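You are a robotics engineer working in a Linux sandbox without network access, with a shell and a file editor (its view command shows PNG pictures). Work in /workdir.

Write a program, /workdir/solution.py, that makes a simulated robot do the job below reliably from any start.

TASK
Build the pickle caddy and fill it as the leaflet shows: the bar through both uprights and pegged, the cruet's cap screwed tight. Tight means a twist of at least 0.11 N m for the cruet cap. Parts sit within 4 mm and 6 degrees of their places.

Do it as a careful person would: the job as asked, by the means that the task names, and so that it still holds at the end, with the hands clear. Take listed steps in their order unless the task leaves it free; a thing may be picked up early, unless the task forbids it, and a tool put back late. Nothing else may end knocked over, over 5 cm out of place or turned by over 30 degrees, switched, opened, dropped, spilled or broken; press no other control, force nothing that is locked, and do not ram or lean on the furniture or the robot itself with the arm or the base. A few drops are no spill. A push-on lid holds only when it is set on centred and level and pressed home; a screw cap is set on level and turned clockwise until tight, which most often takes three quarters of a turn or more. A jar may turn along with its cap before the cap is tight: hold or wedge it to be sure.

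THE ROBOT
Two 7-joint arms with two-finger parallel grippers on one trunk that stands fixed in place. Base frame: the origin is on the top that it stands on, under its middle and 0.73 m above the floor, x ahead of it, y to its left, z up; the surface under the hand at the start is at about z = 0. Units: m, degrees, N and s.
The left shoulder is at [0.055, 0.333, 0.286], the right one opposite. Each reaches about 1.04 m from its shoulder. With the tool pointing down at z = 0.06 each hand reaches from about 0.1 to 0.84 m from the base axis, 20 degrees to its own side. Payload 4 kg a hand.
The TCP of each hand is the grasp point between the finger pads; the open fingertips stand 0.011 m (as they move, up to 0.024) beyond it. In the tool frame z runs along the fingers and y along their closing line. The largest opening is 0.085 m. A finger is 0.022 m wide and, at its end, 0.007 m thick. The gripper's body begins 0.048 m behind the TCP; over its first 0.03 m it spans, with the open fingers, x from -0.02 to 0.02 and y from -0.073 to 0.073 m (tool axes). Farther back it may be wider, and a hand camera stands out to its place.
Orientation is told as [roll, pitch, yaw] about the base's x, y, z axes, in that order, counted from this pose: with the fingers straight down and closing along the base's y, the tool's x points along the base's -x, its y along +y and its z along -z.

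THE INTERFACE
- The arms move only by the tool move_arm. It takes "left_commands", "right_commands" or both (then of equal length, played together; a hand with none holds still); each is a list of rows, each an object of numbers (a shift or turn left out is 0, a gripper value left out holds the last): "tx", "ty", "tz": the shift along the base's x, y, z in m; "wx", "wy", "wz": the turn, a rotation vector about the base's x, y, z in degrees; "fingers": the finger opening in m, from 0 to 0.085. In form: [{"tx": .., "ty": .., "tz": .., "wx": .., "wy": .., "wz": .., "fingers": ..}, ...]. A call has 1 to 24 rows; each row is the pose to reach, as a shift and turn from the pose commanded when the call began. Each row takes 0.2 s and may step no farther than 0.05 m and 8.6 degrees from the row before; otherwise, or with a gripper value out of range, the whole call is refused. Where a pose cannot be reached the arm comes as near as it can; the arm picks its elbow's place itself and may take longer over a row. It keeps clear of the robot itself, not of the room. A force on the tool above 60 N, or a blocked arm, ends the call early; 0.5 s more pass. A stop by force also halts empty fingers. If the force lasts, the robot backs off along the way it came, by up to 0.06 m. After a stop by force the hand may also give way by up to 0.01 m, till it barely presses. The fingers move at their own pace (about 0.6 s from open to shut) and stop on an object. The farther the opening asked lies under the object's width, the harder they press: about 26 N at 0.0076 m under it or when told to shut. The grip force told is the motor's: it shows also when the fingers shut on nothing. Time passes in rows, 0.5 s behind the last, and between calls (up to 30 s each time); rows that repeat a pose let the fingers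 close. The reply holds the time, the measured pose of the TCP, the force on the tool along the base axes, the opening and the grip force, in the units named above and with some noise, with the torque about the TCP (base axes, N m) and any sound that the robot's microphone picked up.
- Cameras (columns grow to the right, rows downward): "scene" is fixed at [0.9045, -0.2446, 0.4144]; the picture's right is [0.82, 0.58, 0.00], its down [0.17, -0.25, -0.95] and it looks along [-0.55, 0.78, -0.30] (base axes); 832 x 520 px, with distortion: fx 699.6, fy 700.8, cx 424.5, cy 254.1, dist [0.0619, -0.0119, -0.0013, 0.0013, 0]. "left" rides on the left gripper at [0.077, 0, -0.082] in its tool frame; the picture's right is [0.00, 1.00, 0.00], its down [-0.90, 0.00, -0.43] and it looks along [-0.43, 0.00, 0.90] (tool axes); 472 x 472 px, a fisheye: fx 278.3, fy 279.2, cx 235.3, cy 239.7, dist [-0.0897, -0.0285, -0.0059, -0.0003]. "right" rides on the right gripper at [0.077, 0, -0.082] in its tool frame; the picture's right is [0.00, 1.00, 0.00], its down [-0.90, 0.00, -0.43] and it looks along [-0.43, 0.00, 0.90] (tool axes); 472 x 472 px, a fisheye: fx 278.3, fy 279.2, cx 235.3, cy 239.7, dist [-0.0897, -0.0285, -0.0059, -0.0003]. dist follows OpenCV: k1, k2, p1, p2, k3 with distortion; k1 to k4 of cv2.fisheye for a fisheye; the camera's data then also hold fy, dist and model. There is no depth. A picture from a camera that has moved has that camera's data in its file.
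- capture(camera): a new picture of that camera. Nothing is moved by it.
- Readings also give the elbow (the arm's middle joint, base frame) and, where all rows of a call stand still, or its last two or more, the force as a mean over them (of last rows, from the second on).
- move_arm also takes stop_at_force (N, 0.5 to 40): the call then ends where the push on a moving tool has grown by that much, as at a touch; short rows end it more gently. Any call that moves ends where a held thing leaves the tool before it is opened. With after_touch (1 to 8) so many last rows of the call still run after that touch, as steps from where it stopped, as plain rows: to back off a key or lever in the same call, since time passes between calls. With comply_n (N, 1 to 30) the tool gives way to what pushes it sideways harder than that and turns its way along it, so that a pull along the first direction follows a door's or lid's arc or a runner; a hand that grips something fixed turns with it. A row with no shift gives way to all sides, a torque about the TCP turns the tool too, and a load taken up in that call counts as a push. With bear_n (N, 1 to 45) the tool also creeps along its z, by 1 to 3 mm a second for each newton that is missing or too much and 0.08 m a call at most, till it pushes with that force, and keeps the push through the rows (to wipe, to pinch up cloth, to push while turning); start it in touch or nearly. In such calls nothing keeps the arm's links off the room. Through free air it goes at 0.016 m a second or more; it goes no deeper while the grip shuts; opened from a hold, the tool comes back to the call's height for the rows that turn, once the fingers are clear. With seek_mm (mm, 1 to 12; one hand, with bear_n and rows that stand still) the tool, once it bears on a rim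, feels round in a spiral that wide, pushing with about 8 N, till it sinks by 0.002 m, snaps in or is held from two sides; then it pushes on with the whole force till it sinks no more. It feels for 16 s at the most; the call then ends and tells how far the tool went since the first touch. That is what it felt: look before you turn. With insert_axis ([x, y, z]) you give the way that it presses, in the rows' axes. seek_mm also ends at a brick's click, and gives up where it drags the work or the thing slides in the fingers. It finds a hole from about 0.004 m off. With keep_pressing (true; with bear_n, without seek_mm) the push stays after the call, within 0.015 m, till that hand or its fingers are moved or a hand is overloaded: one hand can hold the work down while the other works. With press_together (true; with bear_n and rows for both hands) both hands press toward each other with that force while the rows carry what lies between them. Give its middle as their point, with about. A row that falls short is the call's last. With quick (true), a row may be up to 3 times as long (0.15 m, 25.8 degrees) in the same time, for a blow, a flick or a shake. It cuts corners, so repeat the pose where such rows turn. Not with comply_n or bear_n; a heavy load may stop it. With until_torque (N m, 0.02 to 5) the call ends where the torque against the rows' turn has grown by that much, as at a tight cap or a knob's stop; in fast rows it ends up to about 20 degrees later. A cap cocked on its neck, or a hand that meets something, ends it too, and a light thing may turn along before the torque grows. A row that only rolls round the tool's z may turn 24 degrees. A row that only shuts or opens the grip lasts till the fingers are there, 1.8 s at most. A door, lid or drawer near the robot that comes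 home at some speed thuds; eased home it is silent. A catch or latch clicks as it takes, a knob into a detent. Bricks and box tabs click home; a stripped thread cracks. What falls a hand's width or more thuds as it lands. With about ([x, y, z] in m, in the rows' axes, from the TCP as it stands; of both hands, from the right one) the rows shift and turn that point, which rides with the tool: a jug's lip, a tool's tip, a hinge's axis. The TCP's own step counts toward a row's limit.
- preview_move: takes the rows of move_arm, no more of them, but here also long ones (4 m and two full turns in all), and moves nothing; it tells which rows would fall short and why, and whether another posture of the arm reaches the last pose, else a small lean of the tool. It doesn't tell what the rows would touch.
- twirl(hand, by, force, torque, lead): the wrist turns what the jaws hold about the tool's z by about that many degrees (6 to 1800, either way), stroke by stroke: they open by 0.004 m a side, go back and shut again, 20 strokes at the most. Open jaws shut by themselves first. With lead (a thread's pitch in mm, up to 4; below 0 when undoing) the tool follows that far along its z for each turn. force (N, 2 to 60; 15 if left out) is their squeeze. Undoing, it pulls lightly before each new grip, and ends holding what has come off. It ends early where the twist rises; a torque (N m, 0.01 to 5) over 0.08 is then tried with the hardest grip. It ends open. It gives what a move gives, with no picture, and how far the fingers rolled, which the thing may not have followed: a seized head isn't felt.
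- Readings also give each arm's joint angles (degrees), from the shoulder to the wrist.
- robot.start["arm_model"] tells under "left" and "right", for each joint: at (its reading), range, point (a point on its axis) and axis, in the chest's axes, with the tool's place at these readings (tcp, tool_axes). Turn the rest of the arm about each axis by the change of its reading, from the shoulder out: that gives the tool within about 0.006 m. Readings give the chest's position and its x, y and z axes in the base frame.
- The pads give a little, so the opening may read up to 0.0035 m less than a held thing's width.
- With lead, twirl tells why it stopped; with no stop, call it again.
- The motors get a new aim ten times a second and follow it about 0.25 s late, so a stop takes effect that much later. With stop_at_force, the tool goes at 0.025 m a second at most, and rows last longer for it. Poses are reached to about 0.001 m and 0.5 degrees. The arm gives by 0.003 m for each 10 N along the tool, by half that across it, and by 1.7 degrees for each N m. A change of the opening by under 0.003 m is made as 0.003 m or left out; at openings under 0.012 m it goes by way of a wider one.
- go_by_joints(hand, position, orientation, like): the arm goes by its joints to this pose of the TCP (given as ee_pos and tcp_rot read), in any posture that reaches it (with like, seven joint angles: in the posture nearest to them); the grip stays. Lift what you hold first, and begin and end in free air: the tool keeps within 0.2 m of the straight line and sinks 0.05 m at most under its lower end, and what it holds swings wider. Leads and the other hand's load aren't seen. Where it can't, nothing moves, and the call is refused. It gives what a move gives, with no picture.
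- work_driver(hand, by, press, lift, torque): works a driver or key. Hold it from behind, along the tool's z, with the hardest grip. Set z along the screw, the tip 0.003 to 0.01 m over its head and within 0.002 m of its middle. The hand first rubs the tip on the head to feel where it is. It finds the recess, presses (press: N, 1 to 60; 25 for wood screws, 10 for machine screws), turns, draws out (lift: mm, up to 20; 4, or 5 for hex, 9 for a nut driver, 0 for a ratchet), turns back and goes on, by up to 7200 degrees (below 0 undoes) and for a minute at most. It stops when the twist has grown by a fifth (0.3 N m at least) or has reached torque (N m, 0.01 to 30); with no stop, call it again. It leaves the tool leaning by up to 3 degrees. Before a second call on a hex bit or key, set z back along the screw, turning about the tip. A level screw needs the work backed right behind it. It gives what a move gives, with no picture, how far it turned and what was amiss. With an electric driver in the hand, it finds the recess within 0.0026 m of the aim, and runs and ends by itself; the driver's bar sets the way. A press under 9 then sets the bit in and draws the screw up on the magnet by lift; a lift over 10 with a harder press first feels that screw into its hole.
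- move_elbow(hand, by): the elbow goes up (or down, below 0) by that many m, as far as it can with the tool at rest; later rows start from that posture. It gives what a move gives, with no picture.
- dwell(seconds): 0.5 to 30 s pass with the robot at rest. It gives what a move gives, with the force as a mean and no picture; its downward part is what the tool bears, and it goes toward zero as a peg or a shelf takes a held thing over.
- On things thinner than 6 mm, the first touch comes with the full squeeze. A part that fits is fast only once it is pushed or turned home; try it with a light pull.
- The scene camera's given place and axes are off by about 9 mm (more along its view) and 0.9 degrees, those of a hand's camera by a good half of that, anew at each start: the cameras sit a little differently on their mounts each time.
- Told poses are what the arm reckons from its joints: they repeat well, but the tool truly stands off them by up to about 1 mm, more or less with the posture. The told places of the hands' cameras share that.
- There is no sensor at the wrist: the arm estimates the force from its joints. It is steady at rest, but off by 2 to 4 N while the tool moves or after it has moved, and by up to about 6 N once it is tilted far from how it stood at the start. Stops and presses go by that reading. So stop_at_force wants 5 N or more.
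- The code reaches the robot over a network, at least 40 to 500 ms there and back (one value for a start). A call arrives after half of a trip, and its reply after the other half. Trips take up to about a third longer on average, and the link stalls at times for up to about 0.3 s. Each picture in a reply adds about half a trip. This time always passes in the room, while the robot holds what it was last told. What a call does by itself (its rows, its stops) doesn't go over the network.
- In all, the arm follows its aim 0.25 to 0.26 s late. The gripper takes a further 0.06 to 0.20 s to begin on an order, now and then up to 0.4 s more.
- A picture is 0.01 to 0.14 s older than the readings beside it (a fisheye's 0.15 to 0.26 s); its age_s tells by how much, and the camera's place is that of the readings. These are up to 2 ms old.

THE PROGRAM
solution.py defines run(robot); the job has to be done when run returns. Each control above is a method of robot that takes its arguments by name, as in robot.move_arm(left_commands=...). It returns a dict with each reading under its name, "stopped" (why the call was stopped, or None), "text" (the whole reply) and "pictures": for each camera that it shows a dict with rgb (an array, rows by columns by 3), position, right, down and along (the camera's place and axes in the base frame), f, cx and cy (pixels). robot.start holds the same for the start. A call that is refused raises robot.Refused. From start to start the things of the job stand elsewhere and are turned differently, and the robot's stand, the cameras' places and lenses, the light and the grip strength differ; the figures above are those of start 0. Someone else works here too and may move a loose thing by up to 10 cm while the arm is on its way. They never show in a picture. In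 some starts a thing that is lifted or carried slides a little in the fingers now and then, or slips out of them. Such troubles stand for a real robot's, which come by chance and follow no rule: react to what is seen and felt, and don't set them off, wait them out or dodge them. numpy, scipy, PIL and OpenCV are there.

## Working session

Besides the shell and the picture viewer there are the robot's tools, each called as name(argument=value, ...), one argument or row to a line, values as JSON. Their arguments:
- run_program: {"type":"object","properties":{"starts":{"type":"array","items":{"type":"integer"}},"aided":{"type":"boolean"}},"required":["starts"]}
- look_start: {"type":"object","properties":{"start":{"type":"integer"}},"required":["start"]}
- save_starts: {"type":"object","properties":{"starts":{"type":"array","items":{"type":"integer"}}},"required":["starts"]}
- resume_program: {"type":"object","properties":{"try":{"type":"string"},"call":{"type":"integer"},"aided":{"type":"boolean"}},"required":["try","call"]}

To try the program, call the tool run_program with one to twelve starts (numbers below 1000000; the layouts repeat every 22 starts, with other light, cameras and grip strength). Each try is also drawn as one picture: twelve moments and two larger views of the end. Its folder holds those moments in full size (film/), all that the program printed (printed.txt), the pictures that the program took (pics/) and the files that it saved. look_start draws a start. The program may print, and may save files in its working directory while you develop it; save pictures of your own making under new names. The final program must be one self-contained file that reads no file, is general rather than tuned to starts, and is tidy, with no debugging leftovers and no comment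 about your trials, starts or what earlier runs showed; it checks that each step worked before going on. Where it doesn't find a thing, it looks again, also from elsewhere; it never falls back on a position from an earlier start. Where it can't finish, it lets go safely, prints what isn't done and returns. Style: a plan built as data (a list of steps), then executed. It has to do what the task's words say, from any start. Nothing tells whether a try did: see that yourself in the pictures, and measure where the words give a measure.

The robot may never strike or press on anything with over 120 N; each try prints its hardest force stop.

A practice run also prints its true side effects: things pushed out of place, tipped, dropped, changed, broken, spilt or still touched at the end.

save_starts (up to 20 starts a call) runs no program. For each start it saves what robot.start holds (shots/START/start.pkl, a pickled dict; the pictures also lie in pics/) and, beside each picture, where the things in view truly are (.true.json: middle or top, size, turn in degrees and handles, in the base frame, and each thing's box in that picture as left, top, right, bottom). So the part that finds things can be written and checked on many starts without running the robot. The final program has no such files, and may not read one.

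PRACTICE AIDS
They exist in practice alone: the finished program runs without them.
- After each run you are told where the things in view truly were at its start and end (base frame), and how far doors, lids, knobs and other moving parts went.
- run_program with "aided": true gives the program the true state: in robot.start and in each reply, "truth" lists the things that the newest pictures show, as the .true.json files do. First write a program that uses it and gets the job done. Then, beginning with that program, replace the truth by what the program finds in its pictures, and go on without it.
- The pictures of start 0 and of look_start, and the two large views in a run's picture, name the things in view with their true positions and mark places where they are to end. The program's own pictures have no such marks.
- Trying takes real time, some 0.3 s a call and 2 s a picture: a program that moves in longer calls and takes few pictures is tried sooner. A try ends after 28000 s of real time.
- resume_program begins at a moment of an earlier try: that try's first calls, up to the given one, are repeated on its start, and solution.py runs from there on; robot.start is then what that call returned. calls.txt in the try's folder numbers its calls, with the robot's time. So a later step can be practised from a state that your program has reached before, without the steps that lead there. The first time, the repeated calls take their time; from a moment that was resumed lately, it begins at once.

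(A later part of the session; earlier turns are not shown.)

```bash
cd /workdir; wc -l src/*.py; cat src/10_geometry.py src/20_parts.py src/30_views.py
```

```text
   260 src/10_geometry.py
    93 src/20_parts.py
   133 src/30_views.py
   155 src/35_fit.py
   301 src/40_find.py
   109 src/50_arm.py
   217 src/55_plan.py
   132 src/58_hand.py
   349 src/60_work.py
   384 src/70_steps.py
  2133 total
"""Builds the pickle caddy with the left arm and fills it as its leaflet shows.

The parts are found by fitting their known shapes to pictures of the hand camera. The job is
the list PLAN at the end of this file; each step is planned, carried out and checked in turn.
Lengths are in metres and angles in radians, but for tables that say otherwise.
"""
import functools
import itertools
from dataclasses import dataclass, field, replace

import cv2
import numpy as np
from scipy.spatial.transform import Rotation

MM = 0.001
DEG = np.pi / 180
X, Y, Z = np.eye(3)


class Trouble(Exception):
    """An attempt at a step did not work out."""


# ---------------------------------------------------------------- geometry

def norm(v):
    return np.sqrt(np.einsum("...i,...i", v, v))


def unit(v):
    v = np.asarray(v, float)
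    return v / np.maximum(norm(v)[..., None], 1e-12)


def turn(vector):
    return Rotation.from_rotvec(vector).as_matrix()


def turn_vector(rotation):
    return Rotation.from_matrix(rotation).as_rotvec()


def swing(a, b):
    """The smallest rotation that takes direction a to direction b."""
    axis = np.cross(a, b)
    if norm(axis) < 1e-9:
        axis = np.cross(a, X if abs(a[0]) < 0.9 else Y)
    return turn(unit(axis) * angle_between(a, b))


def angle_between(a, b):
    return np.arctan2(norm(np.cross(a, b)), np.dot(a, b))


def wrap(angle):
    return (angle + np.pi) % (2 * np.pi) - np.pi


def frame(position=(0, 0, 0), rotation=None):
    pose = np.eye(4)
    pose[:3, 3] = position
    if rotation is not None:
        pose[:3, :3] = rotation
    return pose


def inverse(pose):
    return frame(-pose[:3, 3] @ pose[:3, :3], pose[:3, :3].T)


def carry(pose, points):
    """Points given in the pose's axes, told in the outer axes."""
    return points @ pose[:3, :3].T + pose[:3, 3]


def local(pose, points):
    """Points given in the outer axes, told in the pose's axes."""
    return (points - pose[:3, 3]) @ pose[:3, :3]


def shifted(pose, shift):
    return frame(pose[:3, 3] + shift, pose[:3, :3])


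def turned(pose, rotation, about):
    return frame(about + rotation @ (pose[:3, 3] - about), rotation @ pose[:3, :3])


def heading(direction):
    return np.arctan2(direction[1], direction[0])


def level(angle):
    return np.array([np.cos(angle), np.sin(angle), 0.0])


def tilt_of(pose):
    return angle_between(pose[:3, 2], Z)


def spread(low, high, step):
    """Evenly spaced middles of the pieces into which low..high is cut."""
    count = max(1, int(np.ceil((high - low) / step)))
    return low + (np.arange(count) + 0.5) * (high - low) / count


# ---------------------------------------------------------------- solids

class Solid:
    """A shape with a bounding box (low, high), a signed distance, skin points and edges."""
    low = high = skin = None
    round = False

    @property
    def middle(self):
        return (self.low + self.high) / 2

    @property
    def radius(self):
        return norm(self.high - self.low) / 2

    def cuts(self, starts, directions, near, far, depth=0.15 * MM):
        """Which rays pass through the solid between the distances near and far."""
        slopes = np.where(np.abs(directions) < 1e-9, 1e-9, directions)
        a, b = (self.low + depth - starts) / slopes, (self.high - depth - starts) / slopes
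        enter = np.maximum(np.minimum(a, b).max(axis=1), near)
        leave = np.minimum(np.maximum(a, b).min(axis=1), far)
        hit = leave > enter
        if hit.any():
            steps = enter[hit, None] + (leave - enter)[hit, None] * spread(0, 1, 1 / 24)
            points = starts[hit, None] + steps[..., None] * directions[hit, None]
            hit[hit] = self.distance(points).min(axis=1) < -depth
        return hit


class Lathe(Solid):
    """A solid of revolution about z; its profile (radius, height in mm) runs from foot to top."""
    round = True
    CELL, BORDER = 0.25 * MM, 10 * MM

    def __init__(self, profile):
        self.profile = np.array(profile, float) * MM
        radius, height = self.profile.max(axis=0)
        self.low, self.high = np.array([-radius, -radius, 0]), np.array([radius, radius, height])
        runs = np.diff(self.profile, axis=0)
        self.normals = unit(np.c_[runs[:, 1], -runs[:, 0]])
        self.table = self._distance_table(radius, height)
        rings = [a + t * run for a, run in zip(self.profile, runs)
                 for t in np.r_[0, spread(0, 1, 5 * MM / norm(run))]]
        self.skin = np.vstack([self._ring(r, z, 5 * MM)[0] for r, z in rings])

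    def _distance_table(self, radius, height):
        r, z = np.meshgrid(np.arange(0, radius + self.BORDER, self.CELL),
                           np.arange(-self.BORDER, height + self.BORDER, self.CELL), indexing="ij")
        grid = np.stack([r, z], axis=-1)
        nearest, inside = np.full(r.shape, np.inf), np.zeros(r.shape, bool)
        for a, b in zip(self.profile, self.profile[1:]):
            t = np.clip((grid - a) @ (b - a) / ((b - a) @ (b - a)), 0, 1)
            nearest = np.minimum(nearest, norm(grid - a - t[..., None] * (b - a)))
            if a[1] != b[1]:
                crossing = a[0] + (z - a[1]) * (b[0] - a[0]) / (b[1] - a[1])
                inside ^= ((a[1] > z) != (b[1] > z)) & (r < crossing)
        return np.where(inside, -nearest, nearest)

    @staticmethod
    def _ring(r, z, step):
        angles = spread(0, 2 * np.pi, min(step / max(r, MM), 30 * DEG))
        outward = np.c_[np.cos(angles), np.sin(angles), 0 * angles]
        return r * outward + z * Z, outward

    def distance(self, points):
        r = np.hypot(points[..., 0], points[..., 1]) / self.CELL
        z = (points[..., 2] + self.BORDER) / self.CELL
        i, j = np.minimum(r, self.table.shape[0] - 1), np.clip(z, 0, self.table.shape[1] - 1)
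        beyond = np.hypot(r - i, z - j) * self.CELL
        near = self.table[np.rint(i).astype(int), np.rint(j).astype(int)]
        return np.where(beyond > 0, np.maximum(near + 0.7 * beyond, beyond + self.BORDER * 0.9), near)

    def edges(self, eye, step):
        """Points and tangents of the rims and outlines that face the eye."""
        points, tangents = [], []
        for (r, z), before, after in zip(self.profile[1:-1], self.normals, self.normals[1:]):
            if before[0] * after[1] - before[1] * after[0] <= 0:
                continue
            ring, outward = self._ring(r, z, step)
            sight = np.c_[np.sum((eye - ring) * outward, axis=1), eye[2] - ring[:, 2]]
            first, second = sight @ before > 0, sight @ after > 0
            keep = (first | second) if before @ after < 0.6 else (first != second)
            points.append(ring[keep])
            tangents.append(np.cross(Z, outward[keep]))
        for a, b, (out, up) in zip(self.profile, self.profile[1:], self.normals):
            grazing = (a[0] - up * (eye[2] - a[1]) / max(out, 1e-6)) / max(norm(eye[:2]), 1e-6)
            if out < 0.1 or abs(grazing) >= 1:
                continue
            along = a + spread(0, 1, step / norm(b - a))[:, None] * (b - a)
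            for side in (-1, 1):
                outward = level(heading(eye) + side * np.arccos(grazing))
                points.append(along[:, :1] * outward + along[:, 1:] * Z)
                tangents.append(np.tile(unit((b - a)[0] * outward + (b - a)[1] * Z), (len(along), 1)))
        return np.vstack(points), np.vstack(tangents)


def box_distance(points, low, high):
    gap = np.maximum(low - points, points - high)
    return np.sqrt(np.square(np.maximum(gap, 0)).sum(axis=-1)) + np.minimum(gap.max(axis=-1), 0)


class Blocks(Solid):
    """Boxes (x0, x1, y0, y1, z0, z1) less box holes and upright bores (x, y, r, floor), in mm."""

    def __init__(self, boxes, holes=(), bores=(), outlined=True):
        self.boxes = [np.reshape(b, (3, 2)).T * MM for b in boxes]
        self.holes = [np.reshape(b, (3, 2)).T * MM for b in holes]
        self.bores = np.reshape(bores, (-1, 4)) * MM
        self.low = np.min([b[0] for b in self.boxes], axis=0)
        self.high = np.max([b[1] for b in self.boxes], axis=0)
        if outlined:
            self.lines = self._outer_edges()
            self.skin = self._skin()

    def distance(self, points):
        d = np.min([box_distance(points, *b) for b in self.boxes], axis=0)
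        for hole in self.holes:
            d = np.maximum(d, -box_distance(points, *hole))
        for x, y, r, floor in self.bores:
            wall = r - np.hypot(points[..., 0] - x, points[..., 1] - y)
            d = np.maximum(d, np.minimum(wall, points[..., 2] - floor))
        return d

    def _outer_edges(self):
        points, tangents = [], []
        holes = [np.clip(hole, self.low, self.high) for hole in self.holes]
        for box, axis, i, j in itertools.product(self.boxes + holes, range(3), (0, 1), (0, 1)):
            u, v = (axis + 1) % 3, (axis + 2) % 3
            line = np.zeros((len(spread(*box[:, axis], MM)), 3))
            line[:, axis], line[:, u], line[:, v] = spread(*box[:, axis], MM), box[i, u], box[j, v]
            filled = sum(self.distance(line + 0.2 * MM * (a * np.eye(3)[u] + b * np.eye(3)[v])) < 0
                         for a in (-1, 1) for b in (-1, 1))
            points.append(line[filled == 1])
            tangents.append(np.tile(np.eye(3)[axis], (len(points[-1]), 1)))
        for x, y, r, _ in self.bores:
            ring, outward = Lathe._ring(r, self.high[2], MM)
            points.append(ring + (x, y, 0))
            tangents.append(np.cross(Z, outward))
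        return np.vstack(points), np.vstack(tangents)

    def _skin(self):
        step = max(4 * MM, self.radius / 14)
        points = [self.lines[0][::int(step / MM)]]
        for box, axis, side in itertools.product(self.boxes, range(3), (0, 1)):
            ticks = [box[side:side + 1, k] if k == axis else spread(*box[:, k], step) for k in range(3)]
            face = np.array(list(itertools.product(*ticks)))
            points.append(face[np.abs(self.distance(face)) < 1e-6])
        return np.vstack(points)

    def edges(self, eye, step):
        every = max(1, int(round(step / MM)))
        return self.lines[0][every // 2::every], self.lines[1][every // 2::every]


# ---------------------------------------------------------------- the parts (sizes in mm)

BOARD_TOP = 12 * MM
WELLS = {"cruet": (-36, 36, 23.7, 6), "shaker": (36, 36, 17.7, 6),
         "white crock": (-36, -35, 28.7, 6), "blue crock": (36, -35, 28.7, 6)}
SLOT_X, PEG_X, WINDOW_Z = 88, 100, 124.5

BASE = Blocks([(-105, 105, -75, 75, 0, 24)],
              [(x - 5.3, x + 5.3, -18.3, 18.3, 6, 30) for x in (-SLOT_X, SLOT_X)], list(WELLS.values()))
UPRIGHT = Blocks([(-5, 5, -28, 28, 18, 146), (-5, 5, -18, 18, 0, 18)],
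                 [(-9, 9, -8.5, 8.5, WINDOW_Z - 8.5, WINDOW_Z + 8.5)])
PEG = Blocks([(-3.5, 3.5, -12, 12, 22, 52), (-3.5, 3.5, -3.5, 3.5, 0, 22)])
BAR = Blocks([(-122, 122, -8, 8, -8, 8), (-125, 125, -6.3, 6.3, -6.3, 6.3)],
             [(x - 4.1, x + 4.1, -4.1, 4.1, -12, 12) for x in (-PEG_X, PEG_X)])
CROCK = Lathe([(0, 0), (28, 0), (28, 52), (24.5, 52), (24.5, 30), (0, 30)])
LID = Lathe([(0, 0), (24.5, 0), (24.5, 6), (28, 7.3), (28, 8.5), (14, 12), (7.8, 12), (7.8, 22), (6.2, 26), (0, 26)])
CRUET = Lathe([(0, 0), (23, 0), (23, 50), (14, 60), (10.6, 60), (10.6, 74), (8, 74), (8, 73), (0, 73)])
CAP = Lathe([(0, 12), (12, 12), (12, 0), (16, 0), (16, 14), (14, 17), (9, 19), (3.5, 20), (2.5, 28), (0, 28)])
SHAKER = Lathe([(0, 0), (17, 0), (17, 49.5), (17.3, 49.5), (17.3, 52.5), (17, 52.5), (17, 78), (13, 78),
                (13, 80), (0, 80)])
TABLE = Blocks([(-3000, 0, -1500, 1500, -30, 0)], outlined=False)
BOARD = Blocks([(-150, 150, -360, 360, 0, 12)])
LEAFLET = Blocks([(-328, 0, -210, 210, -2, 0)])
LEAFLET_SLOPE = 54 * DEG
LEAFLET_STAND = Blocks([(-328, 0, -210, 210, -190, 0)])
COLUMN = Lathe([(0, 0), (50, 0), (50, 330), (0, 330)])
RACKS = {UPRIGHT: Blocks([(-11, 11, -24, 24, 0, 16)], [(-5.5, 5.5, -18.5, 18.5, -9, 30)]),
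         PEG: Blocks([(-9, 9, -9, 9, 0, 18)], [(-4, 4, -4, 4, -9, 30)])}

# Spots whose paint tells which way round a part lies: the point, the way it faces, and the paint.
MARKS = {SHAKER: [((x, y, z), facing, paint) for x, y in ((9, 0), (-9, 0), (0, 9), (0, -9), (0, 0))
                  for z, facing, paint in ((80, Z, "red"), (0, -Z, "yellow dark"))],
         BAR: [(x * X + 8 * facing, facing, paint) for x in (-PEG_X, PEG_X)
               for facing, paint in ((Z, "dark"), (-Z, "dark"), (Y, "teak"), (-Y, "teak"))]}


@dataclass(eq=False)
class Thing:
    """Something in the room, with the pose at which it is believed to be."""
    name: str
    solid: Solid
    paint: str = None
    pose: np.ndarray = None

    @property
    def centre(self):
        return carry(self.pose, self.solid.middle)

    @property
    def skin(self):
        return carry(self.pose, self.solid.skin)

    def distance(self, points):
        return self.solid.distance(local(self.pose, points))

    def at(self, pose):
        return Thing(self.name, self.solid, self.paint, pose)


PARTS = {"base": (BASE, "wood"), "upright 1": (UPRIGHT, "wood"), "upright 2": (UPRIGHT, "wood"),
         "bar": (BAR, "teak"), "shaker": (SHAKER, "yellow red"), "cruet": (CRUET, "brown"),
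         "blue crock": (CROCK, "blue red"), "blue lid": (LID, "blue"),
         "white crock": (CROCK, "cream white"), "white lid": (LID, "white"),
         "peg 1": (PEG, "red"), "peg 2": (PEG, "red"), "cap": (CAP, "red")}


# ---------------------------------------------------------------- the hand (tool axes, mm)

CAMERA_PLACE = np.array([77, 0, -82]) * MM


def fingertip(opening):
    """How far the fingertips stand beyond the TCP."""
    return np.sqrt((57 * MM) ** 2 - (opening / 2 - 4.9 * MM) ** 2) - 32.3 * MM


def hand_boxes(opening):
    """The hand as boxes: first the two pads and the two fingers, then links, body, cameras and wrist."""
    half, tip = opening / 2 / MM, fingertip(opening) / MM
    knuckle_y, knuckle_z = np.interp(half, (0, 25, 42.5), (63, 69, 69)), np.interp(half, (0, 42.5), (-63, -92))
    one_side = [(-11, 11, half, half + 7, tip - 38, tip), (-11, 11, half + 7, half + 13, tip - 38, tip - 5),
                (-15, 15, half + 1, half + 20, tip - 45, tip - 36), (-15, 15, half + 1, half + 33, tip - 54, tip - 42)]
    for t in (0.17, 0.5, 0.83):
        z = tip - 50 + t * (knuckle_z - tip + 50)
        outer = half + 33 + min(1, t + 0.17) * (knuckle_y - half - 33)
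        inner = max(0, half + 1 - (t + 0.17) * half * 1.1)
        one_side.append((-19, 19, inner, max(outer, half + 33), z - 9, z + 9))
    both = [b for x0, x1, y0, y1, z0, z1 in one_side for b in ((x0, x1, y0, y1, z0, z1), (x0, x1, -y1, -y0, z0, z1))]
    return both + [(-17, 17, -30, 30, -100, -48), (-36, 36, -38, 38, -165, -98), (-56, -30, -20, 20, -122, -82),
                   (62, 98, -14, 14, -118, -82), (35, 76, -46, 46, -168, -130), (-44, 44, -44, 44, -250, -165),
                   (-60, 60, -60, 60, -370, -250)]


# ---------------------------------------------------------------- pictures

def ramp(value, zero, one):
    return np.clip((value - zero) / (one - zero), 0, 1)


def band(value, a, b, c, d):
    return ramp(value, a, b) * ramp(value, d, c)


# How well a pixel suits each paint, by its hue (degrees), saturation and value.
PAINTS = {
    "red": lambda h, s, v: band(h, -22, -12, 9, 14) * ramp(s, 0.35, 0.55) * ramp(v, 0.12, 0.25),
    "brown": lambda h, s, v: band(h, 2, 9, 28, 36) * ramp(s, 0.2, 0.36) * band(v, 0.04, 0.1, 0.75, 0.95),
    "teak": lambda h, s, v: band(h, 8, 14, 30, 35) * ramp(s, 0.28, 0.42) * ramp(v, 0.15, 0.3),
    "wood": lambda h, s, v: band(h, 24, 31, 62, 72) * band(s, 0.1, 0.2, 0.74, 0.86) * ramp(v, 0.2, 0.35),
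    "yellow": lambda h, s, v: band(h, 28, 36, 60, 70) * ramp(s, 0.58, 0.72) * ramp(v, 0.15, 0.3),
    "blue": lambda h, s, v: band(h, -165, -152, -122, -108) * ramp(s, 0.25, 0.42) * ramp(v, 0.05, 0.12),
    "cream": lambda h, s, v: band(h, 10, 28, 65, 90) * band(s, 0.03, 0.07, 0.26, 0.34) * ramp(v, 0.3, 0.5),
    "white": lambda h, s, v: ramp(s, 0.18, 0.11) * ramp(v, 0.85, 1.2),
    "grey": lambda h, s, v: ramp(s, 0.4, 0.25),
    "dark": lambda h, s, v: ramp(v, 0.45, 0.25),
    "black": lambda h, s, v: ramp(s, 0.45, 0.3) * ramp(v, 0.75, 0.55),
    "edge": lambda h, s, v: ramp(cv2.morphologyEx(v - s, cv2.MORPH_GRADIENT, np.ones((3, 3))), 0.03, 0.12),
}


class Mount:
    """How the hand camera truly sits, against where it is told to sit."""

    def __init__(self):
        self.offset = np.eye(4)


class View:
    """One picture of the hand camera."""

    def __init__(self, picture, tool, opening, mount):
        axes = Rotation.from_matrix(np.array([picture["right"], picture["down"], picture["along"]]).T)
        self.told, self.mount, self.tool = frame(picture["position"], axes.as_matrix()), mount, tool
        self.focal = np.array([picture["f"], picture["fy"]])
        self.middle = np.array([picture["cx"], picture["cy"]])
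        self.lens = np.r_[1, picture["dist"]]
        boxes = hand_boxes(opening)
        self.hand = [Thing("hand", Blocks(part, outlined=False), pose=tool)
                     for part in (boxes[0:4:2], boxes[1:4:2], boxes[4:14:2], boxes[5:14:2], boxes[14:15])]
        self.rgb = np.asarray(picture["rgb"], np.uint8)
        smooth = cv2.GaussianBlur(self.rgb.astype(np.float32), (0, 0), 0.7)
        smooth = smooth / self._table_colour(smooth)
        hue, sat, light = cv2.split(cv2.cvtColor(smooth, cv2.COLOR_RGB2HSV))
        self.tones = (hue + 180) % 360 - 180, sat, light
        red, green, blue = cv2.split(smooth)
        self.shades = cv2.merge([(red + green + blue) / 3, 0.8 * (red - green), 0.6 * (green - blue)])
        self._paints = {}
        self.past_hand = np.ones(self.rgb.shape[:2], np.float32)
        for box in boxes[:15]:
            corners = np.array(list(itertools.product(*np.reshape(box, (3, 2))))) * MM
            cv2.fillConvexPoly(self.past_hand, self.hull(carry(tool, corners)), 0)
        self.past_hand = cv2.erode(self.past_hand, np.ones((15, 15)))

    @staticmethod
    def _table_colour(image):
        pixels = image[:image.shape[0] * 2 // 3:3, ::3].reshape(-1, 3)
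        top = pixels.max(axis=1)
        grey = pixels[(top - pixels.min(axis=1) < 0.2 * top) & (top > 110) & (top < 250)]
        if len(grey) < 100:
            return np.full(3, 200, np.float32)
        cast = np.median(grey / grey.mean(axis=1, keepdims=True), axis=0)
        return (cast * max(160, np.percentile(grey.mean(axis=1), 65))).astype(np.float32)

    @property
    def pose(self):
        return self.told @ self.mount.offset

    @property
    def eye(self):
        return self.pose[:3, 3]

    def paint(self, names):
        """For each pixel, how well its colour suits one of those paints."""
        if names not in self._paints:
            suits = np.max([PAINTS[name](*self.tones) for name in names.split()], axis=0)
            self._paints[names] = suits.astype(np.float32)
        return self._paints[names]

    def _bend(self, angle):
        return angle * np.polynomial.polynomial.polyval(angle * angle, self.lens)

    def lens_pixels(self, seen):
        off_axis = np.maximum(np.hypot(seen[..., 0], seen[..., 1]), 1e-9)
        angle = np.arctan2(off_axis, seen[..., 2])
        bent = self._bend(np.minimum(angle, 1.15)) + np.maximum(angle - 1.15, 0)
        return seen[..., :2] * (bent / off_axis)[..., None] * self.focal + self.middle

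    def pixels(self, points):
        return self.lens_pixels(local(self.pose, points))

    def hull(self, points):
        return cv2.convexHull(np.rint(self.pixels(points)).astype(np.int32))

    def rays(self, pixels):
        flat = (np.asarray(pixels, float) - self.middle) / self.focal
        angles = np.linspace(0, 1.15, 200)
        angle = np.interp(norm(flat), self._bend(angles), angles)[..., None]
        return np.concatenate([unit(flat) * np.sin(angle), np.cos(angle)], axis=-1) @ self.pose[:3, :3].T

    def table_x(self):
        """For each pixel, the x at which its ray meets the table's level."""
        rays = self.rays(np.indices(self.rgb.shape[1::-1]).T)
        return self.eye[0] - rays[..., 0] * self.eye[2] / np.minimum(rays[..., 2], -0.05)

    def shows(self, pixels):
        size = np.array(self.rgb.shape[1::-1])
        return np.all((pixels > 4) & (pixels < size - 5), axis=-1) & (norm((pixels - self.middle) / self.focal) < 0.88)

    def hidden(self, points, things, margin=0.0):
        """Which points lie behind one of the things, or within the margin of doing so."""
        result = np.zeros(len(points), bool)
        for thing in things:
            starts, eye = local(thing.pose, points), local(thing.pose, self.eye)
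            sights = eye - starts
            result |= thing.solid.cuts(starts, unit(sights), MM + 2 * margin, norm(sights), 0.15 * MM - margin)
        return result


def sample(image, pixels):
    """The image's values at an array of pixel positions."""
    flat = np.asarray(pixels, np.float32).reshape(-1, pixels.shape[-2], 2)
    values = cv2.remap(image, flat, None, cv2.INTER_LINEAR, borderMode=cv2.BORDER_REPLICATE)
    return values.reshape(pixels.shape[:-1] + image.shape[2:])
```

```bash
cd /workdir; cat src/35_fit.py src/40_find.py
```

```text
# ---------------------------------------------------------------- fitting shapes to pictures

MOST_SWELL = 0.8


class Outline:
    """The edges of a thing that one view should show."""

    def __init__(self, view, thing, others=()):
        self.view, self.thing = view, thing
        eye = local(thing.pose, view.eye)
        pixel = norm(eye - thing.solid.middle) / view.focal[0]
        points, tangents = thing.solid.edges(eye, max(MM, 2 * pixel, thing.solid.radius / 70))
        for things, margin in (([], 0), ([thing], 0), (view.hand, 1.2 * MM), (others, 0.5 * MM + pixel)):
            placed = carry(thing.pose, points)
            keep = ~view.hidden(placed, things, margin) if things else view.shows(view.pixels(placed))
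            points, tangents = points[keep], tangents[keep]
        sight = unit(points - eye)
        across = np.cross(tangents, sight)
        keep = norm(across) > 0.25
        self.points, sight, across = points[keep], sight[keep], unit(across[keep])
        ahead, behind = (thing.solid.cuts(self.points + side * 1.5 * pixel * across, sight, -1, 1) for side in (1, -1))
        self.rim = ahead != behind
        self.outward = np.where((ahead & ~behind)[:, None], -across, across)
        self.swell = 0.0

    def __len__(self):
        return len(self.points)

    def search(self, reach):
        """Looks for each point's edge within so many pixels; keeps its place and how clear it is."""
        view, pose = self.view, self.thing.pose
        pixels = view.pixels(carry(pose, self.points))
        self.normals = unit(view.pixels(carry(pose, self.points + MM * self.outward)) - pixels)
        pixels = pixels + self.swell * self.rim[:, None] * self.normals
        steps = np.arange(-reach - 3, reach + 3.1, 0.5)
        lines = pixels[:, None] + steps[:, None] * self.normals[:, None]
        beside = self.normals[:, None, ::-1] * (0.8, -0.8)
        shades = (sample(view.shades, lines + beside) + sample(view.shades, lines - beside)) / 2
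        slope = norm(shades[:, 2:] - shades[:, :-2])
        strength = slope[:, 5:-5]
        peaks = (strength >= slope[:, 4:-6]) & (strength > slope[:, 6:-4])
        paint = sample(view.paint(self.thing.paint), lines)
        within, beyond = (paint[:, :-12] + paint[:, 2:-10]) / 2, (paint[:, 12:] + paint[:, 10:-2]) / 2
        suits = np.where(self.rim[:, None], within * (1 - 0.55 * beyond), 0.7 * np.maximum(within, beyond))
        clear = peaks * strength ** 2 / (strength ** 2 + 0.025 ** 2) * (0.2 + 0.8 * suits)
        favour = (0.6 + 0.4 * strength / (strength + 0.1)) * np.exp(-0.7 * (steps[6:-6] / reach) ** 2)
        rows, chosen = np.arange(len(self)), np.argmax(clear * favour, axis=1)
        a, b, c = (slope[rows, chosen + 5 + k] for k in (-1, 0, 1))
        self.offsets = steps[chosen + 6] + 0.25 * np.clip((c - a) / np.maximum(2 * b - a - c, 1e-9), -2, 2)
        self.found = pixels + self.offsets[:, None] * self.normals
        self.clear = clear[rows, chosen]

    def equations(self, spread_px):
        """Weighted misses, and how they change with the thing's pose, its rim's swell and the camera's mount."""
        view, camera = self.view, self.view.pose
        placed = carry(self.thing.pose, self.points)
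        seen = local(camera, placed)
        pixels = view.lens_pixels(seen)
        slopes = np.stack([np.sum((view.lens_pixels(seen + 1e-5 * axis) - pixels) * self.normals, axis=1) / 1e-5
                           for axis in (X, Y, Z)], axis=1)
        misses = np.sum((self.found - pixels) * self.normals, axis=1) - self.swell * self.rim
        weights = np.sqrt(self.clear / (1 + (misses / spread_px) ** 2) ** 2)
        outer = slopes @ camera[:3, :3].T
        changes = np.c_[outer, np.cross(placed - self.thing.centre, outer), self.rim, -slopes, -np.cross(seen, slopes)]
        return weights * misses, weights[:, None] * changes


@dataclass
class Belief:
    """How far a thing may lie from a pose: shifts (mm) of its middle or of a pivot, and turns (degrees)."""
    pose: np.ndarray
    shifts: tuple = (20, 20, 20)
    turns: tuple = (30, 30, 30)
    axes: np.ndarray = field(default_factory=lambda: np.eye(3))
    pivot: np.ndarray = None

    def equations(self, thing):
        pivot = carry(self.pose, thing.solid.middle) if self.pivot is None else self.pivot
        moved = carry(thing.pose, local(self.pose, pivot))
        misses = np.r_[pivot - moved, turn_vector(self.pose[:3, :3] @ thing.pose[:3, :3].T)]
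        changes = np.eye(6)
        changes[:3, 3:] = np.cross(np.eye(3), moved - thing.centre).T
        leeway = np.r_[np.multiply(self.shifts, MM), np.multiply(self.turns, DEG)]
        weights = np.kron(np.eye(2), self.axes.T) / leeway[:, None]
        return weights @ misses, weights @ changes


def fit(thing, views, belief=None, others=(), reaches=(6, 4, 2.5, 2), mount=None):
    """Moves the thing (and the mount, if given) till its edges lie on those in the views.

    Glare makes a bright thing look a little larger than it is, so its rim may swell or shrink.
    """
    belief, swell = belief or Belief(thing.pose), 0.0
    for number, reach in enumerate(reaches):
        if number == 0 or reaches[number - 1] > 2.6:
            outlines = [o for o in (Outline(view, thing, others) for view in views) if len(o) > 3]
        for outline in outlines:
            outline.swell = swell
            outline.search(reach)
        for _ in range(2):
            misses, changes = belief.equations(thing)
            equations = [(misses, np.c_[changes, np.zeros((6, 7))]), ([-swell * reach], reach * np.eye(13)[6:7])]
            equations += [outline.equations(0.45 * reach) for outline in outlines]
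            if mount is not None:
                leeway = np.repeat([5 * MM, DEG], 3)
                equations.append((-np.r_[mount.offset[:3, 3], turn_vector(mount.offset[:3, :3])] / leeway,
                                  np.eye(13)[7:] / leeway[:, None]))
            misses, changes = (np.concatenate(part) for part in zip(*equations))
            step = np.linalg.lstsq(changes[:, :7 if mount is None else 13], misses, rcond=None)[0]
            thing.pose = shifted(turned(thing.pose, turn(step[3:6]), thing.centre), step[:3])
            swell = float(np.clip(swell + step[6], -MOST_SWELL, MOST_SWELL))
            for outline in outlines:
                outline.swell = swell
            if mount is not None:
                mount.offset = mount.offset @ frame(step[7:10], turn(step[10:]))
    return agreement(outlines)


def best(results):
    """Of pairs of a score and a pose, the one that scores highest."""
    return max(results, key=lambda result: result[0])


def agreement(outlines):
    """The share of the outlines' points that lie on a fitting edge; inner edges count less."""
    met, total = 0.0, 8.0
    for outline in outlines:
        outline.search(2)
        weights = np.where(outline.rim, 1.0, 0.35)
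        met += np.sum(weights * np.minimum(outline.clear / 0.55, 1) * np.exp(-(outline.offsets / 1.1) ** 2))
        total += weights.sum()
    return met / total


def marks_facing(thing, eye):
    """The thing's marks that face the eye: where each is, its paint, and how squarely it faces."""
    marks = [(carry(thing.pose, np.multiply(point, MM)), thing.pose[:3, :3] @ facing, paint)
             for point, facing, paint in MARKS.get(thing.solid, ())]
    marks = [(point, paint, facing @ unit(eye - point)) for point, facing, paint in marks]
    return [mark for mark in marks if mark[2] > 0.3]


def wrong_marks(thing, views, others):
    """The share of the thing's marks in sight that do not show their paint."""
    wrong, total = 0.0, 0.1
    for view in views:
        for point, paint, squareness in marks_facing(thing, view.eye):
            pixel = view.pixels(point[None])
            if view.shows(pixel)[0] and not view.hidden(point[None], view.hand + others, MM)[0]:
                wrong += squareness ** 2 * (1 - sample(view.paint(paint), pixel)[0])
                total += squareness ** 2
    return wrong / total


# ---------------------------------------------------------------- finding things

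MAP_CELL = 3 * MM
BASE_AREA = np.array([[-0.12], [0.12]])


def ground(points, others):
    """The height of what lies under the points: the table, the board or the base."""
    height = np.zeros(points.shape[:-1])
    for slab in (other for other in others if other.solid in (BOARD, BASE)):
        over = np.all(np.abs(local(slab.pose, points)[..., :2]) < slab.solid.high[:2], axis=-1)
        height[over] = np.maximum(height[over], slab.pose[2, 3] + slab.solid.high[2])
    return height


def settled(solid, rotations, spot, others):
    """For each rotation, the pose in which the solid touches the ground with its middle over the spot."""
    middle = solid.skin.mean(axis=0)
    points = np.einsum("kij,nj->kni", rotations, solid.skin - middle) + (spot[0], spot[1], 0)
    heights = (ground(points, others) - points[..., 2]).max(axis=1)
    return [frame((spot[0], spot[1], z) - rotation @ middle, rotation) for z, rotation in zip(heights, rotations)]


def landed(thing, others):
    """The pose in which the thing ends if it falls straight down."""
    pose, fall = thing.pose, -2 * MM * Z
    while pose[2, 3] > 0 and gaps(carry(pose, thing.solid.skin) + fall, others).min() > -1.5 * MM:
        pose = shifted(pose, fall)
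    return pose


def propped(solid, rotation, spot, others):
    """The lowest pose of a flat solid over the spot, where it may lean on an edge."""
    leans = np.array(list(itertools.product(np.arange(-16, 17, 2), np.arange(-16, 17, 2), [0])))
    poses = settled(solid, Rotation.from_rotvec(leans * DEG).as_matrix() @ rotation, spot, others)
    return min(poses, key=lambda pose: carry(pose, solid.skin.mean(axis=0))[2])


def plain_rests(solid):
    """The poses in which a solid stands or lies on the board."""
    if solid in (BOARD, LEAFLET):
        return [frame(rotation=turn((solid is LEAFLET) * LEAFLET_SLOPE * Y))]
    rotations = [np.eye(3)]
    if solid in (CRUET, SHAKER, UPRIGHT, PEG):
        rotations.append(turn(90 * DEG * Y))
    return [shifted(pose, BOARD_TOP * Z) for pose in settled(solid, np.array(rotations), (0, 0), [])]


def round_rests(solid, spot, others):
    """The poses in which a round solid over that spot tips no further."""
    poses = []
    for yaw in spread(0, np.pi, 18 * DEG):
        rotations = Rotation.from_rotvec(np.radians(np.arange(0, 360, 6))[:, None] * level(yaw)).as_matrix()
        ring = settled(solid, rotations, spot, others)
        heights = np.array([carry(pose, solid.skin.mean(axis=0))[2] for pose in ring])
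        lowest = np.min([np.roll(heights, k) for k in (-2, -1, 1, 2)], axis=0)
        poses += [pose for pose, stays in zip(ring, heights < lowest + 0.3 * MM) if stays]
    return poses


def telling_pixels(view, paint, others):
    """The pixels that show neither the hand, nor a known part, nor the floor beyond the table."""
    mask = view.past_hand.copy()
    for other in others:
        if other.solid is TABLE:
            mask *= 1 - view.paint("brown red") * (view.table_x > other.pose[0, 3] - 2 * MM)
        elif other.solid is BASE and other.paint != paint:
            continue
        elif other.name in PARTS and (other.centre - view.eye) @ view.pose[:3, 2] > 50 * MM:
            cv2.fillConvexPoly(mask, view.hull(other.skin), 0)
    return mask


def paint_map(views, masks, paint, points):
    """How well each point suits the paint, as a mean over the views."""
    total, weight = 0.0, 2.0
    for view, mask in zip(views, masks):
        pixels = view.pixels(points)
        seen = view.shows(pixels) * sample(mask, pixels) / np.maximum(norm(points - view.eye), 0.3) ** 2
        total, weight = total + seen * sample(view.paint(paint), pixels), weight + seen
    return (total / weight).astype(np.float32)


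def map_cells(area):
    xs, ys = np.meshgrid(*(np.arange(low, high, MAP_CELL) for low, high in area.T), indexing="ij")
    return np.stack([xs, ys, 0 * xs], axis=-1)


def table_edge(views, board):
    """The x at which the grey of the table ends in front of the board."""
    cells = map_cells(board.centre[:2] + np.array([[0.16, -0.36], [0.4, 0.36]]))
    grey = np.median(paint_map(views, [view.past_hand for view in views], "grey", cells), axis=1)
    return cells[np.argmax(np.cumsum(grey - 0.5)), 0, 0]


def footprint_kernel(points):
    """Weights that reward paint just within the points' hull and punish it just outside."""
    half = int(norm(points).max() / MAP_CELL) + 7
    inside = np.zeros((2 * half + 1, 2 * half + 1), np.uint8)
    hull = cv2.convexHull(np.rint(16 * (points[:, ::-1] / MAP_CELL + half)).astype(np.int32))
    cv2.fillConvexPoly(inside, hull, 1, shift=4)
    brush = cv2.getStructuringElement(cv2.MORPH_ELLIPSE, (11, 11))
    outer, inner = cv2.dilate(inside, brush) - inside, inside - cv2.erode(inside, brush)
    return (inner / inner.sum() - 0.85 * outer / outer.sum()).astype(np.float32)


def guesses(thing, views, area, others, count, floors=(TABLE, BOARD)):
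    """Rough poses at which the paint seen from above suits the thing's footprint, best first."""
    cells, masks = map_cells(area), [telling_pixels(view, thing.paint, others) for view in views]
    cells[..., 2] = np.maximum(ground(cells, [other for other in others if other.solid in floors]) - BOARD_TOP, 0)
    solid, found = thing.solid, []
    for rest in plain_rests(solid):
        skin = carry(rest, solid.skin)
        low, high = (0, 12 * MM) if solid is LEAFLET else np.percentile(skin[:, 2], (50, 85))
        image = np.minimum(*(paint_map(views, masks, thing.paint, cells + height * Z) for height in (low, high)))
        outline = skin[(skin[:, 2] > low - 15 * MM) & (skin[:, 2] < high + 15 * MM)]
        step = min(30 * DEG, 8 * MM / norm(outline[:, :2]).max())
        yaws = np.arange(-np.pi / 2, np.pi / 2, step)
        if solid.round and tilt_of(rest) < DEG:
            yaws = yaws[:1]
        elif solid is LEAFLET:
            yaws = yaws[np.abs(yaws) < 15 * DEG]
        scores = np.array([cv2.filter2D(image, -1, footprint_kernel((outline @ turn(yaw * Z).T)[:, :2]),
                                        borderType=cv2.BORDER_REPLICATE) for yaw in yaws])
        peaks = scores.max(axis=0)
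        for other in (other for other in others if other.solid not in floors):
            near = norm((cells - other.centre)[..., :2]) < other.solid.radius + 30 * MM
            peaks[near] *= other.distance(cells[near] + low * Z) > 0.7 * solid.high[:2].min()
        for _ in range(count):
            cell = np.unravel_index(peaks.argmax(), peaks.shape)
            found.append((peaks[cell], frame(cells[cell], turn(yaws[scores[:, cell[0], cell[1]].argmax()] * Z)) @ rest))
            peaks[norm(cells - cells[cell]) < min(solid.radius * 1.3, 60 * MM)] = 0
    found.sort(key=lambda guess: -guess[0])
    return [pose for score, pose in found[:count] if score > max(0.06, 0.4 * found[0][0])]


def outline_guesses(thing, views, base, count=12):
    """Rough poses on the base at which the edges seen there suit the outline of a flat thing, whatever its paint."""
    rest = shifted(plain_rests(thing.solid)[-1], BASE.high[2] * Z)
    outline = carry(rest, thing.solid.lines[0])
    outline = outline[outline[:, 2] > outline[:, 2].max() - MM]
    cells, half = map_cells(base.centre[:2] + BASE_AREA), int(norm(outline[:, :2]).max() / MAP_CELL) + 1
    image, found = paint_map(views, [view.past_hand for view in views], "edge", cells + outline[0, 2] * Z), []
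    for yaw in spread(0, 2 * np.pi, 3 * DEG):
        spots = (outline @ turn(yaw * Z).T)[:, :2] / MAP_CELL
        kernel = np.histogram2d(*spots.T, bins=np.arange(-half - 0.5, half + 1))[0]
        scores = cv2.filter2D(image, -1, kernel - cv2.GaussianBlur(kernel, (0, 0), 2), borderType=cv2.BORDER_CONSTANT)
        found.append((scores.max(), frame(cells.reshape(-1, 3)[scores.argmax()], turn(yaw * Z)) @ rest))
    return [pose for _, pose in sorted(found, key=lambda guess: -guess[0])[:count]]


def best_views(views, point, count=4):
    """The nearest views that show the point."""
    def shows(view):
        pixel = view.pixels(point[None])
        return view.shows(pixel)[0] and sample(view.past_hand, pixel)[0] > 0.5

    return sorted(filter(shows, views), key=lambda view: norm(view.eye - point))[:count]


class Cover:
    """Tells for a pose how well a thing's silhouettes cover its paint and nothing else."""

    def __init__(self, thing, views, others):
        self.thing, self.views, self.images = thing, views, []
        for view in views:
            paint, distance = view.paint(thing.paint), norm(thing.centre - view.eye)
            image = (paint - 0.45) * view.past_hand
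            for other in others:
                if other.name in PARTS and (other.centre - view.eye) @ view.pose[:3, 2] > 30 * MM:
                    within = cv2.fillConvexPoly(np.zeros_like(paint), view.hull(other.skin), 1) > 0
                    if within.any() and paint[within].mean() > 0.5:
                        image[within] = 0
            self.images.append(image * distance ** 2)

    def __call__(self, pose):
        total, points = 0.0, carry(pose, self.thing.solid.skin[::3])
        for view, image in zip(self.views, self.images):
            hull = view.hull(points)
            left, top = np.maximum(hull.min(axis=0)[0], 0)
            right, bottom = hull.max(axis=0)[0] + 1
            patch = image[top:max(bottom, top), left:max(right, left)]
            if patch.size:
                total += np.sum(patch * cv2.fillConvexPoly(np.zeros_like(patch), hull - (left, top), 1))
        return total

    def slid(self, pose):
        """The pose, shifted over the ground to where it covers best."""
        for step in np.array([8, 6, 4, 2.5, 1.5]) * MM:
            pose = max([pose] + [shifted(pose, step * level(way)) for way in spread(0, 2 * np.pi, 61 * DEG)], key=self)
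        return pose

    def freed(self, pose):
        """The pose, shifted and turned in any way to where it covers best."""
        solid, score = self.thing.solid, self(pose)
        for step in np.array([12, 12, 8, 8, 8, 5, 5, 5, 3, 3, 3, 2, 2]) * MM:
            for way in np.vstack([np.eye(6), -np.eye(6)]) * step:
                trial = shifted(turned(pose, turn(way[3:] / solid.radius), carry(pose, solid.middle)), way[:3])
                score, pose = best([(score, pose), (self(trial), trial)])
        return pose


def ways_to_lie(thing, views, others, thorough):
    """The poses near the thing's rough one that are worth a close fit."""
    solid, middle = thing.solid, thing.solid.skin.mean(axis=0)
    spot = carry(thing.pose, middle)
    if solid in (BOARD, LEAFLET):
        return [shifted(thing.pose, aside * MM * Y) for aside in ((0,) if solid is BOARD else range(-100, 101, 20))]
    cover = Cover(thing, views, others)
    if not solid.round:
        yaws = (0, 180) if solid is BASE or tilt_of(thing.pose) > DEG else (0, 60, 120) if solid is PEG else (0,)
        rotations = np.array([turn(yaw * DEG * Z) @ thing.pose[:3, :3] for yaw in yaws])
        if solid is BAR:
            rotations = np.array([turn(heading(thing.pose[:3, 0]) * Z) @ turn(roll * DEG * X) for roll in (0, 90)])
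        poses = settled(solid, rotations, spot, [other for other in others if other.solid is BOARD])
        if solid in RACKS and tilt_of(thing.pose) > 45 * DEG:
            poses += [cover.slid(propped(solid, rotation, spot, others)) for rotation in rotations]
        return poses
    spot = carry(cover.slid(frame((spot[0], spot[1], ground(spot[None], others)[0]))), middle)
    chosen = [frame((spot[0], spot[1], ground(spot[None], others)[0]))]
    rests = sorted(round_rests(solid, spot, others), key=cover, reverse=True)
    count, fineness = (20, 0.4 * DEG) if thorough else (2, DEG)
    for low, high, apart in ((5, 45, 12), (45, 110, 50), (110, 181, 40))[:2 if solid in (CROCK, CRUET) else 3]:
        kind = []
        for pose in (pose for pose in rests if low < tilt_of(pose) / DEG < high):
            if len(kind) < count and all(angle_between(pose[:3, 2], other[:3, 2]) > apart * fineness for other in kind):
                kind.append(pose)
        chosen += kind + [pose @ frame(2 * middle, turn(np.pi * X)) for pose in kind if solid is SHAKER and low == 45]
    return chosen[:1] + [cover.slid(pose) for pose in chosen[1:]]


def at_rest(thing):
    """How far a thing that rests in about this pose may differ from it."""
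    if thing.solid in (BASE, BOARD, LEAFLET, BAR):
        return Belief(thing.pose, (20, 20, 0.01), (0.01, 0.01, 10))
    if not thing.solid.round and tilt_of(thing.pose) < 3 * DEG:
        return Belief(turned(thing.pose, swing(thing.pose[:3, 2], Z), thing.centre), (8, 8, 0.2), (0.4, 0.4, 15))
    if not thing.solid.round and abs(thing.pose[2, 0]) > np.cos(1.5 * DEG):
        return Belief(thing.pose, (8, 8, 0.2), (0.4, 0.4, 15))
    if tilt_of(thing.pose) < DEG or (abs(tilt_of(thing.pose) - 90 * DEG) < DEG and thing.solid in (CRUET, SHAKER)):
        return Belief(thing.pose, (8, 8, 0.05), (0.02, 0.02, 15))
    return Belief(thing.pose, (8, 8, 1.5), (5, 5, 15))


def match(thing, views, others, thorough=False):
    """Fits the thing from a rough pose, whichever way it lies; tells how well that went, and the pose."""
    reaches = (9, 6, 4, 2.5, 2)
    if thing.solid not in (BASE, BOARD, LEAFLET):
        views, reaches = best_views(views, thing.centre), (6, 4, 2.5, 2)
    trials = [thing.at(pose) for pose in ways_to_lie(thing, views, others, thorough)]
    results = [(fit(trial, views, at_rest(trial), others, reaches) - 0.25 * wrong_marks(trial, views, others),
                trial.pose) for trial in trials]
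    return max(results, key=lambda result: result[0] - 0.04 * (tilt_of(result[1]) > DEG) - 0.03 * tilt_of(result[1]))


def search(thing, views, others, area, count=3, thorough=False):
    """Fits of the thing in the area, as pairs of how well it fits and its pose, best first."""
    results = [match(thing.at(pose), views, others, thorough) for pose in guesses(thing, views, area, others, count)]
    return sorted(results, key=lambda result: -result[0])


def search_base(thing, views, others, base):
    """Fits of the thing where it may have come to rest on the base."""
    if thing.paint != base.paint:
        poses = guesses(thing, views, base.centre[:2] + BASE_AREA, others, 2, (TABLE, BOARD, BASE))
        poses = [pose for pose in poses if base.distance(pose[:3, 3]) < 25 * MM]
        return [match(thing.at(pose), views, others, True) for pose in poses]
    middle = thing.solid.skin.mean(axis=0)
    trials = [thing.at(propped(thing.solid, pose[:3, :3], carry(pose, middle), others))
              for pose in outline_guesses(thing, views, base)]
    return [(fit(trial, views, at_rest(trial), others), trial.pose) for trial in trials]


def tumbled(thing, views, others):
    """Fits a thing that may lean on anything and be turned in any way; tells how well that went, and the pose."""
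    solid, cover, starts, results = thing.solid, Cover(thing, views, others), [], []
    centre = carry(cover.freed(thing.pose), solid.middle)
    poses = [frame(centre - rotation @ solid.middle, rotation) for rotation in Rotation.random(600, 0).as_matrix()]
    poses = [pose for pose in poses if solid not in (CROCK, CRUET) or tilt_of(pose) < 100 * DEG]
    for pose in [thing.pose] + sorted(poses, key=cover, reverse=True):
        angles = (gap_between(aligned(thing.at(pose), other), pose)[1] for other in starts)
        if len(starts) < 24 and all(angle > 25 * DEG for angle in angles):
            starts.append(pose)
    for pose in starts:
        trial = thing.at(cover.freed(pose))
        score = fit(trial, views, Belief(trial.pose, (8, 8, 8), (15, 15, 15)), others, (8, 6, 4, 2.5, 2))
        unfounded = abs(gaps(trial.skin, others).min())
        score -= 0.25 * wrong_marks(trial, views, others) + 0.3 * ramp(unfounded, 2 * MM, 10 * MM)
        edges = sum(len(Outline(view, trial, others)) for view in views)
        results.append(((score - 0.25) * np.sqrt(edges) - 0.3 * tilt_of(trial.pose), (score, trial.pose)))
    return best(results)[1]


def missing(thing, view, others):
    """Whether the view shows none of the thing's paint where the thing should be in plain sight."""
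    points = carry(thing.pose, thing.solid.skin[::max(1, len(thing.solid.skin) // 60)])
    points = points[view.shows(view.pixels(points)) & (norm(points - view.eye) < 0.45)]
    pixels = view.pixels(points[~view.hidden(points, view.hand + others, 3 * MM)])
    return len(pixels) > 35 and sample(view.paint(thing.paint), pixels).mean() < 0.1
```

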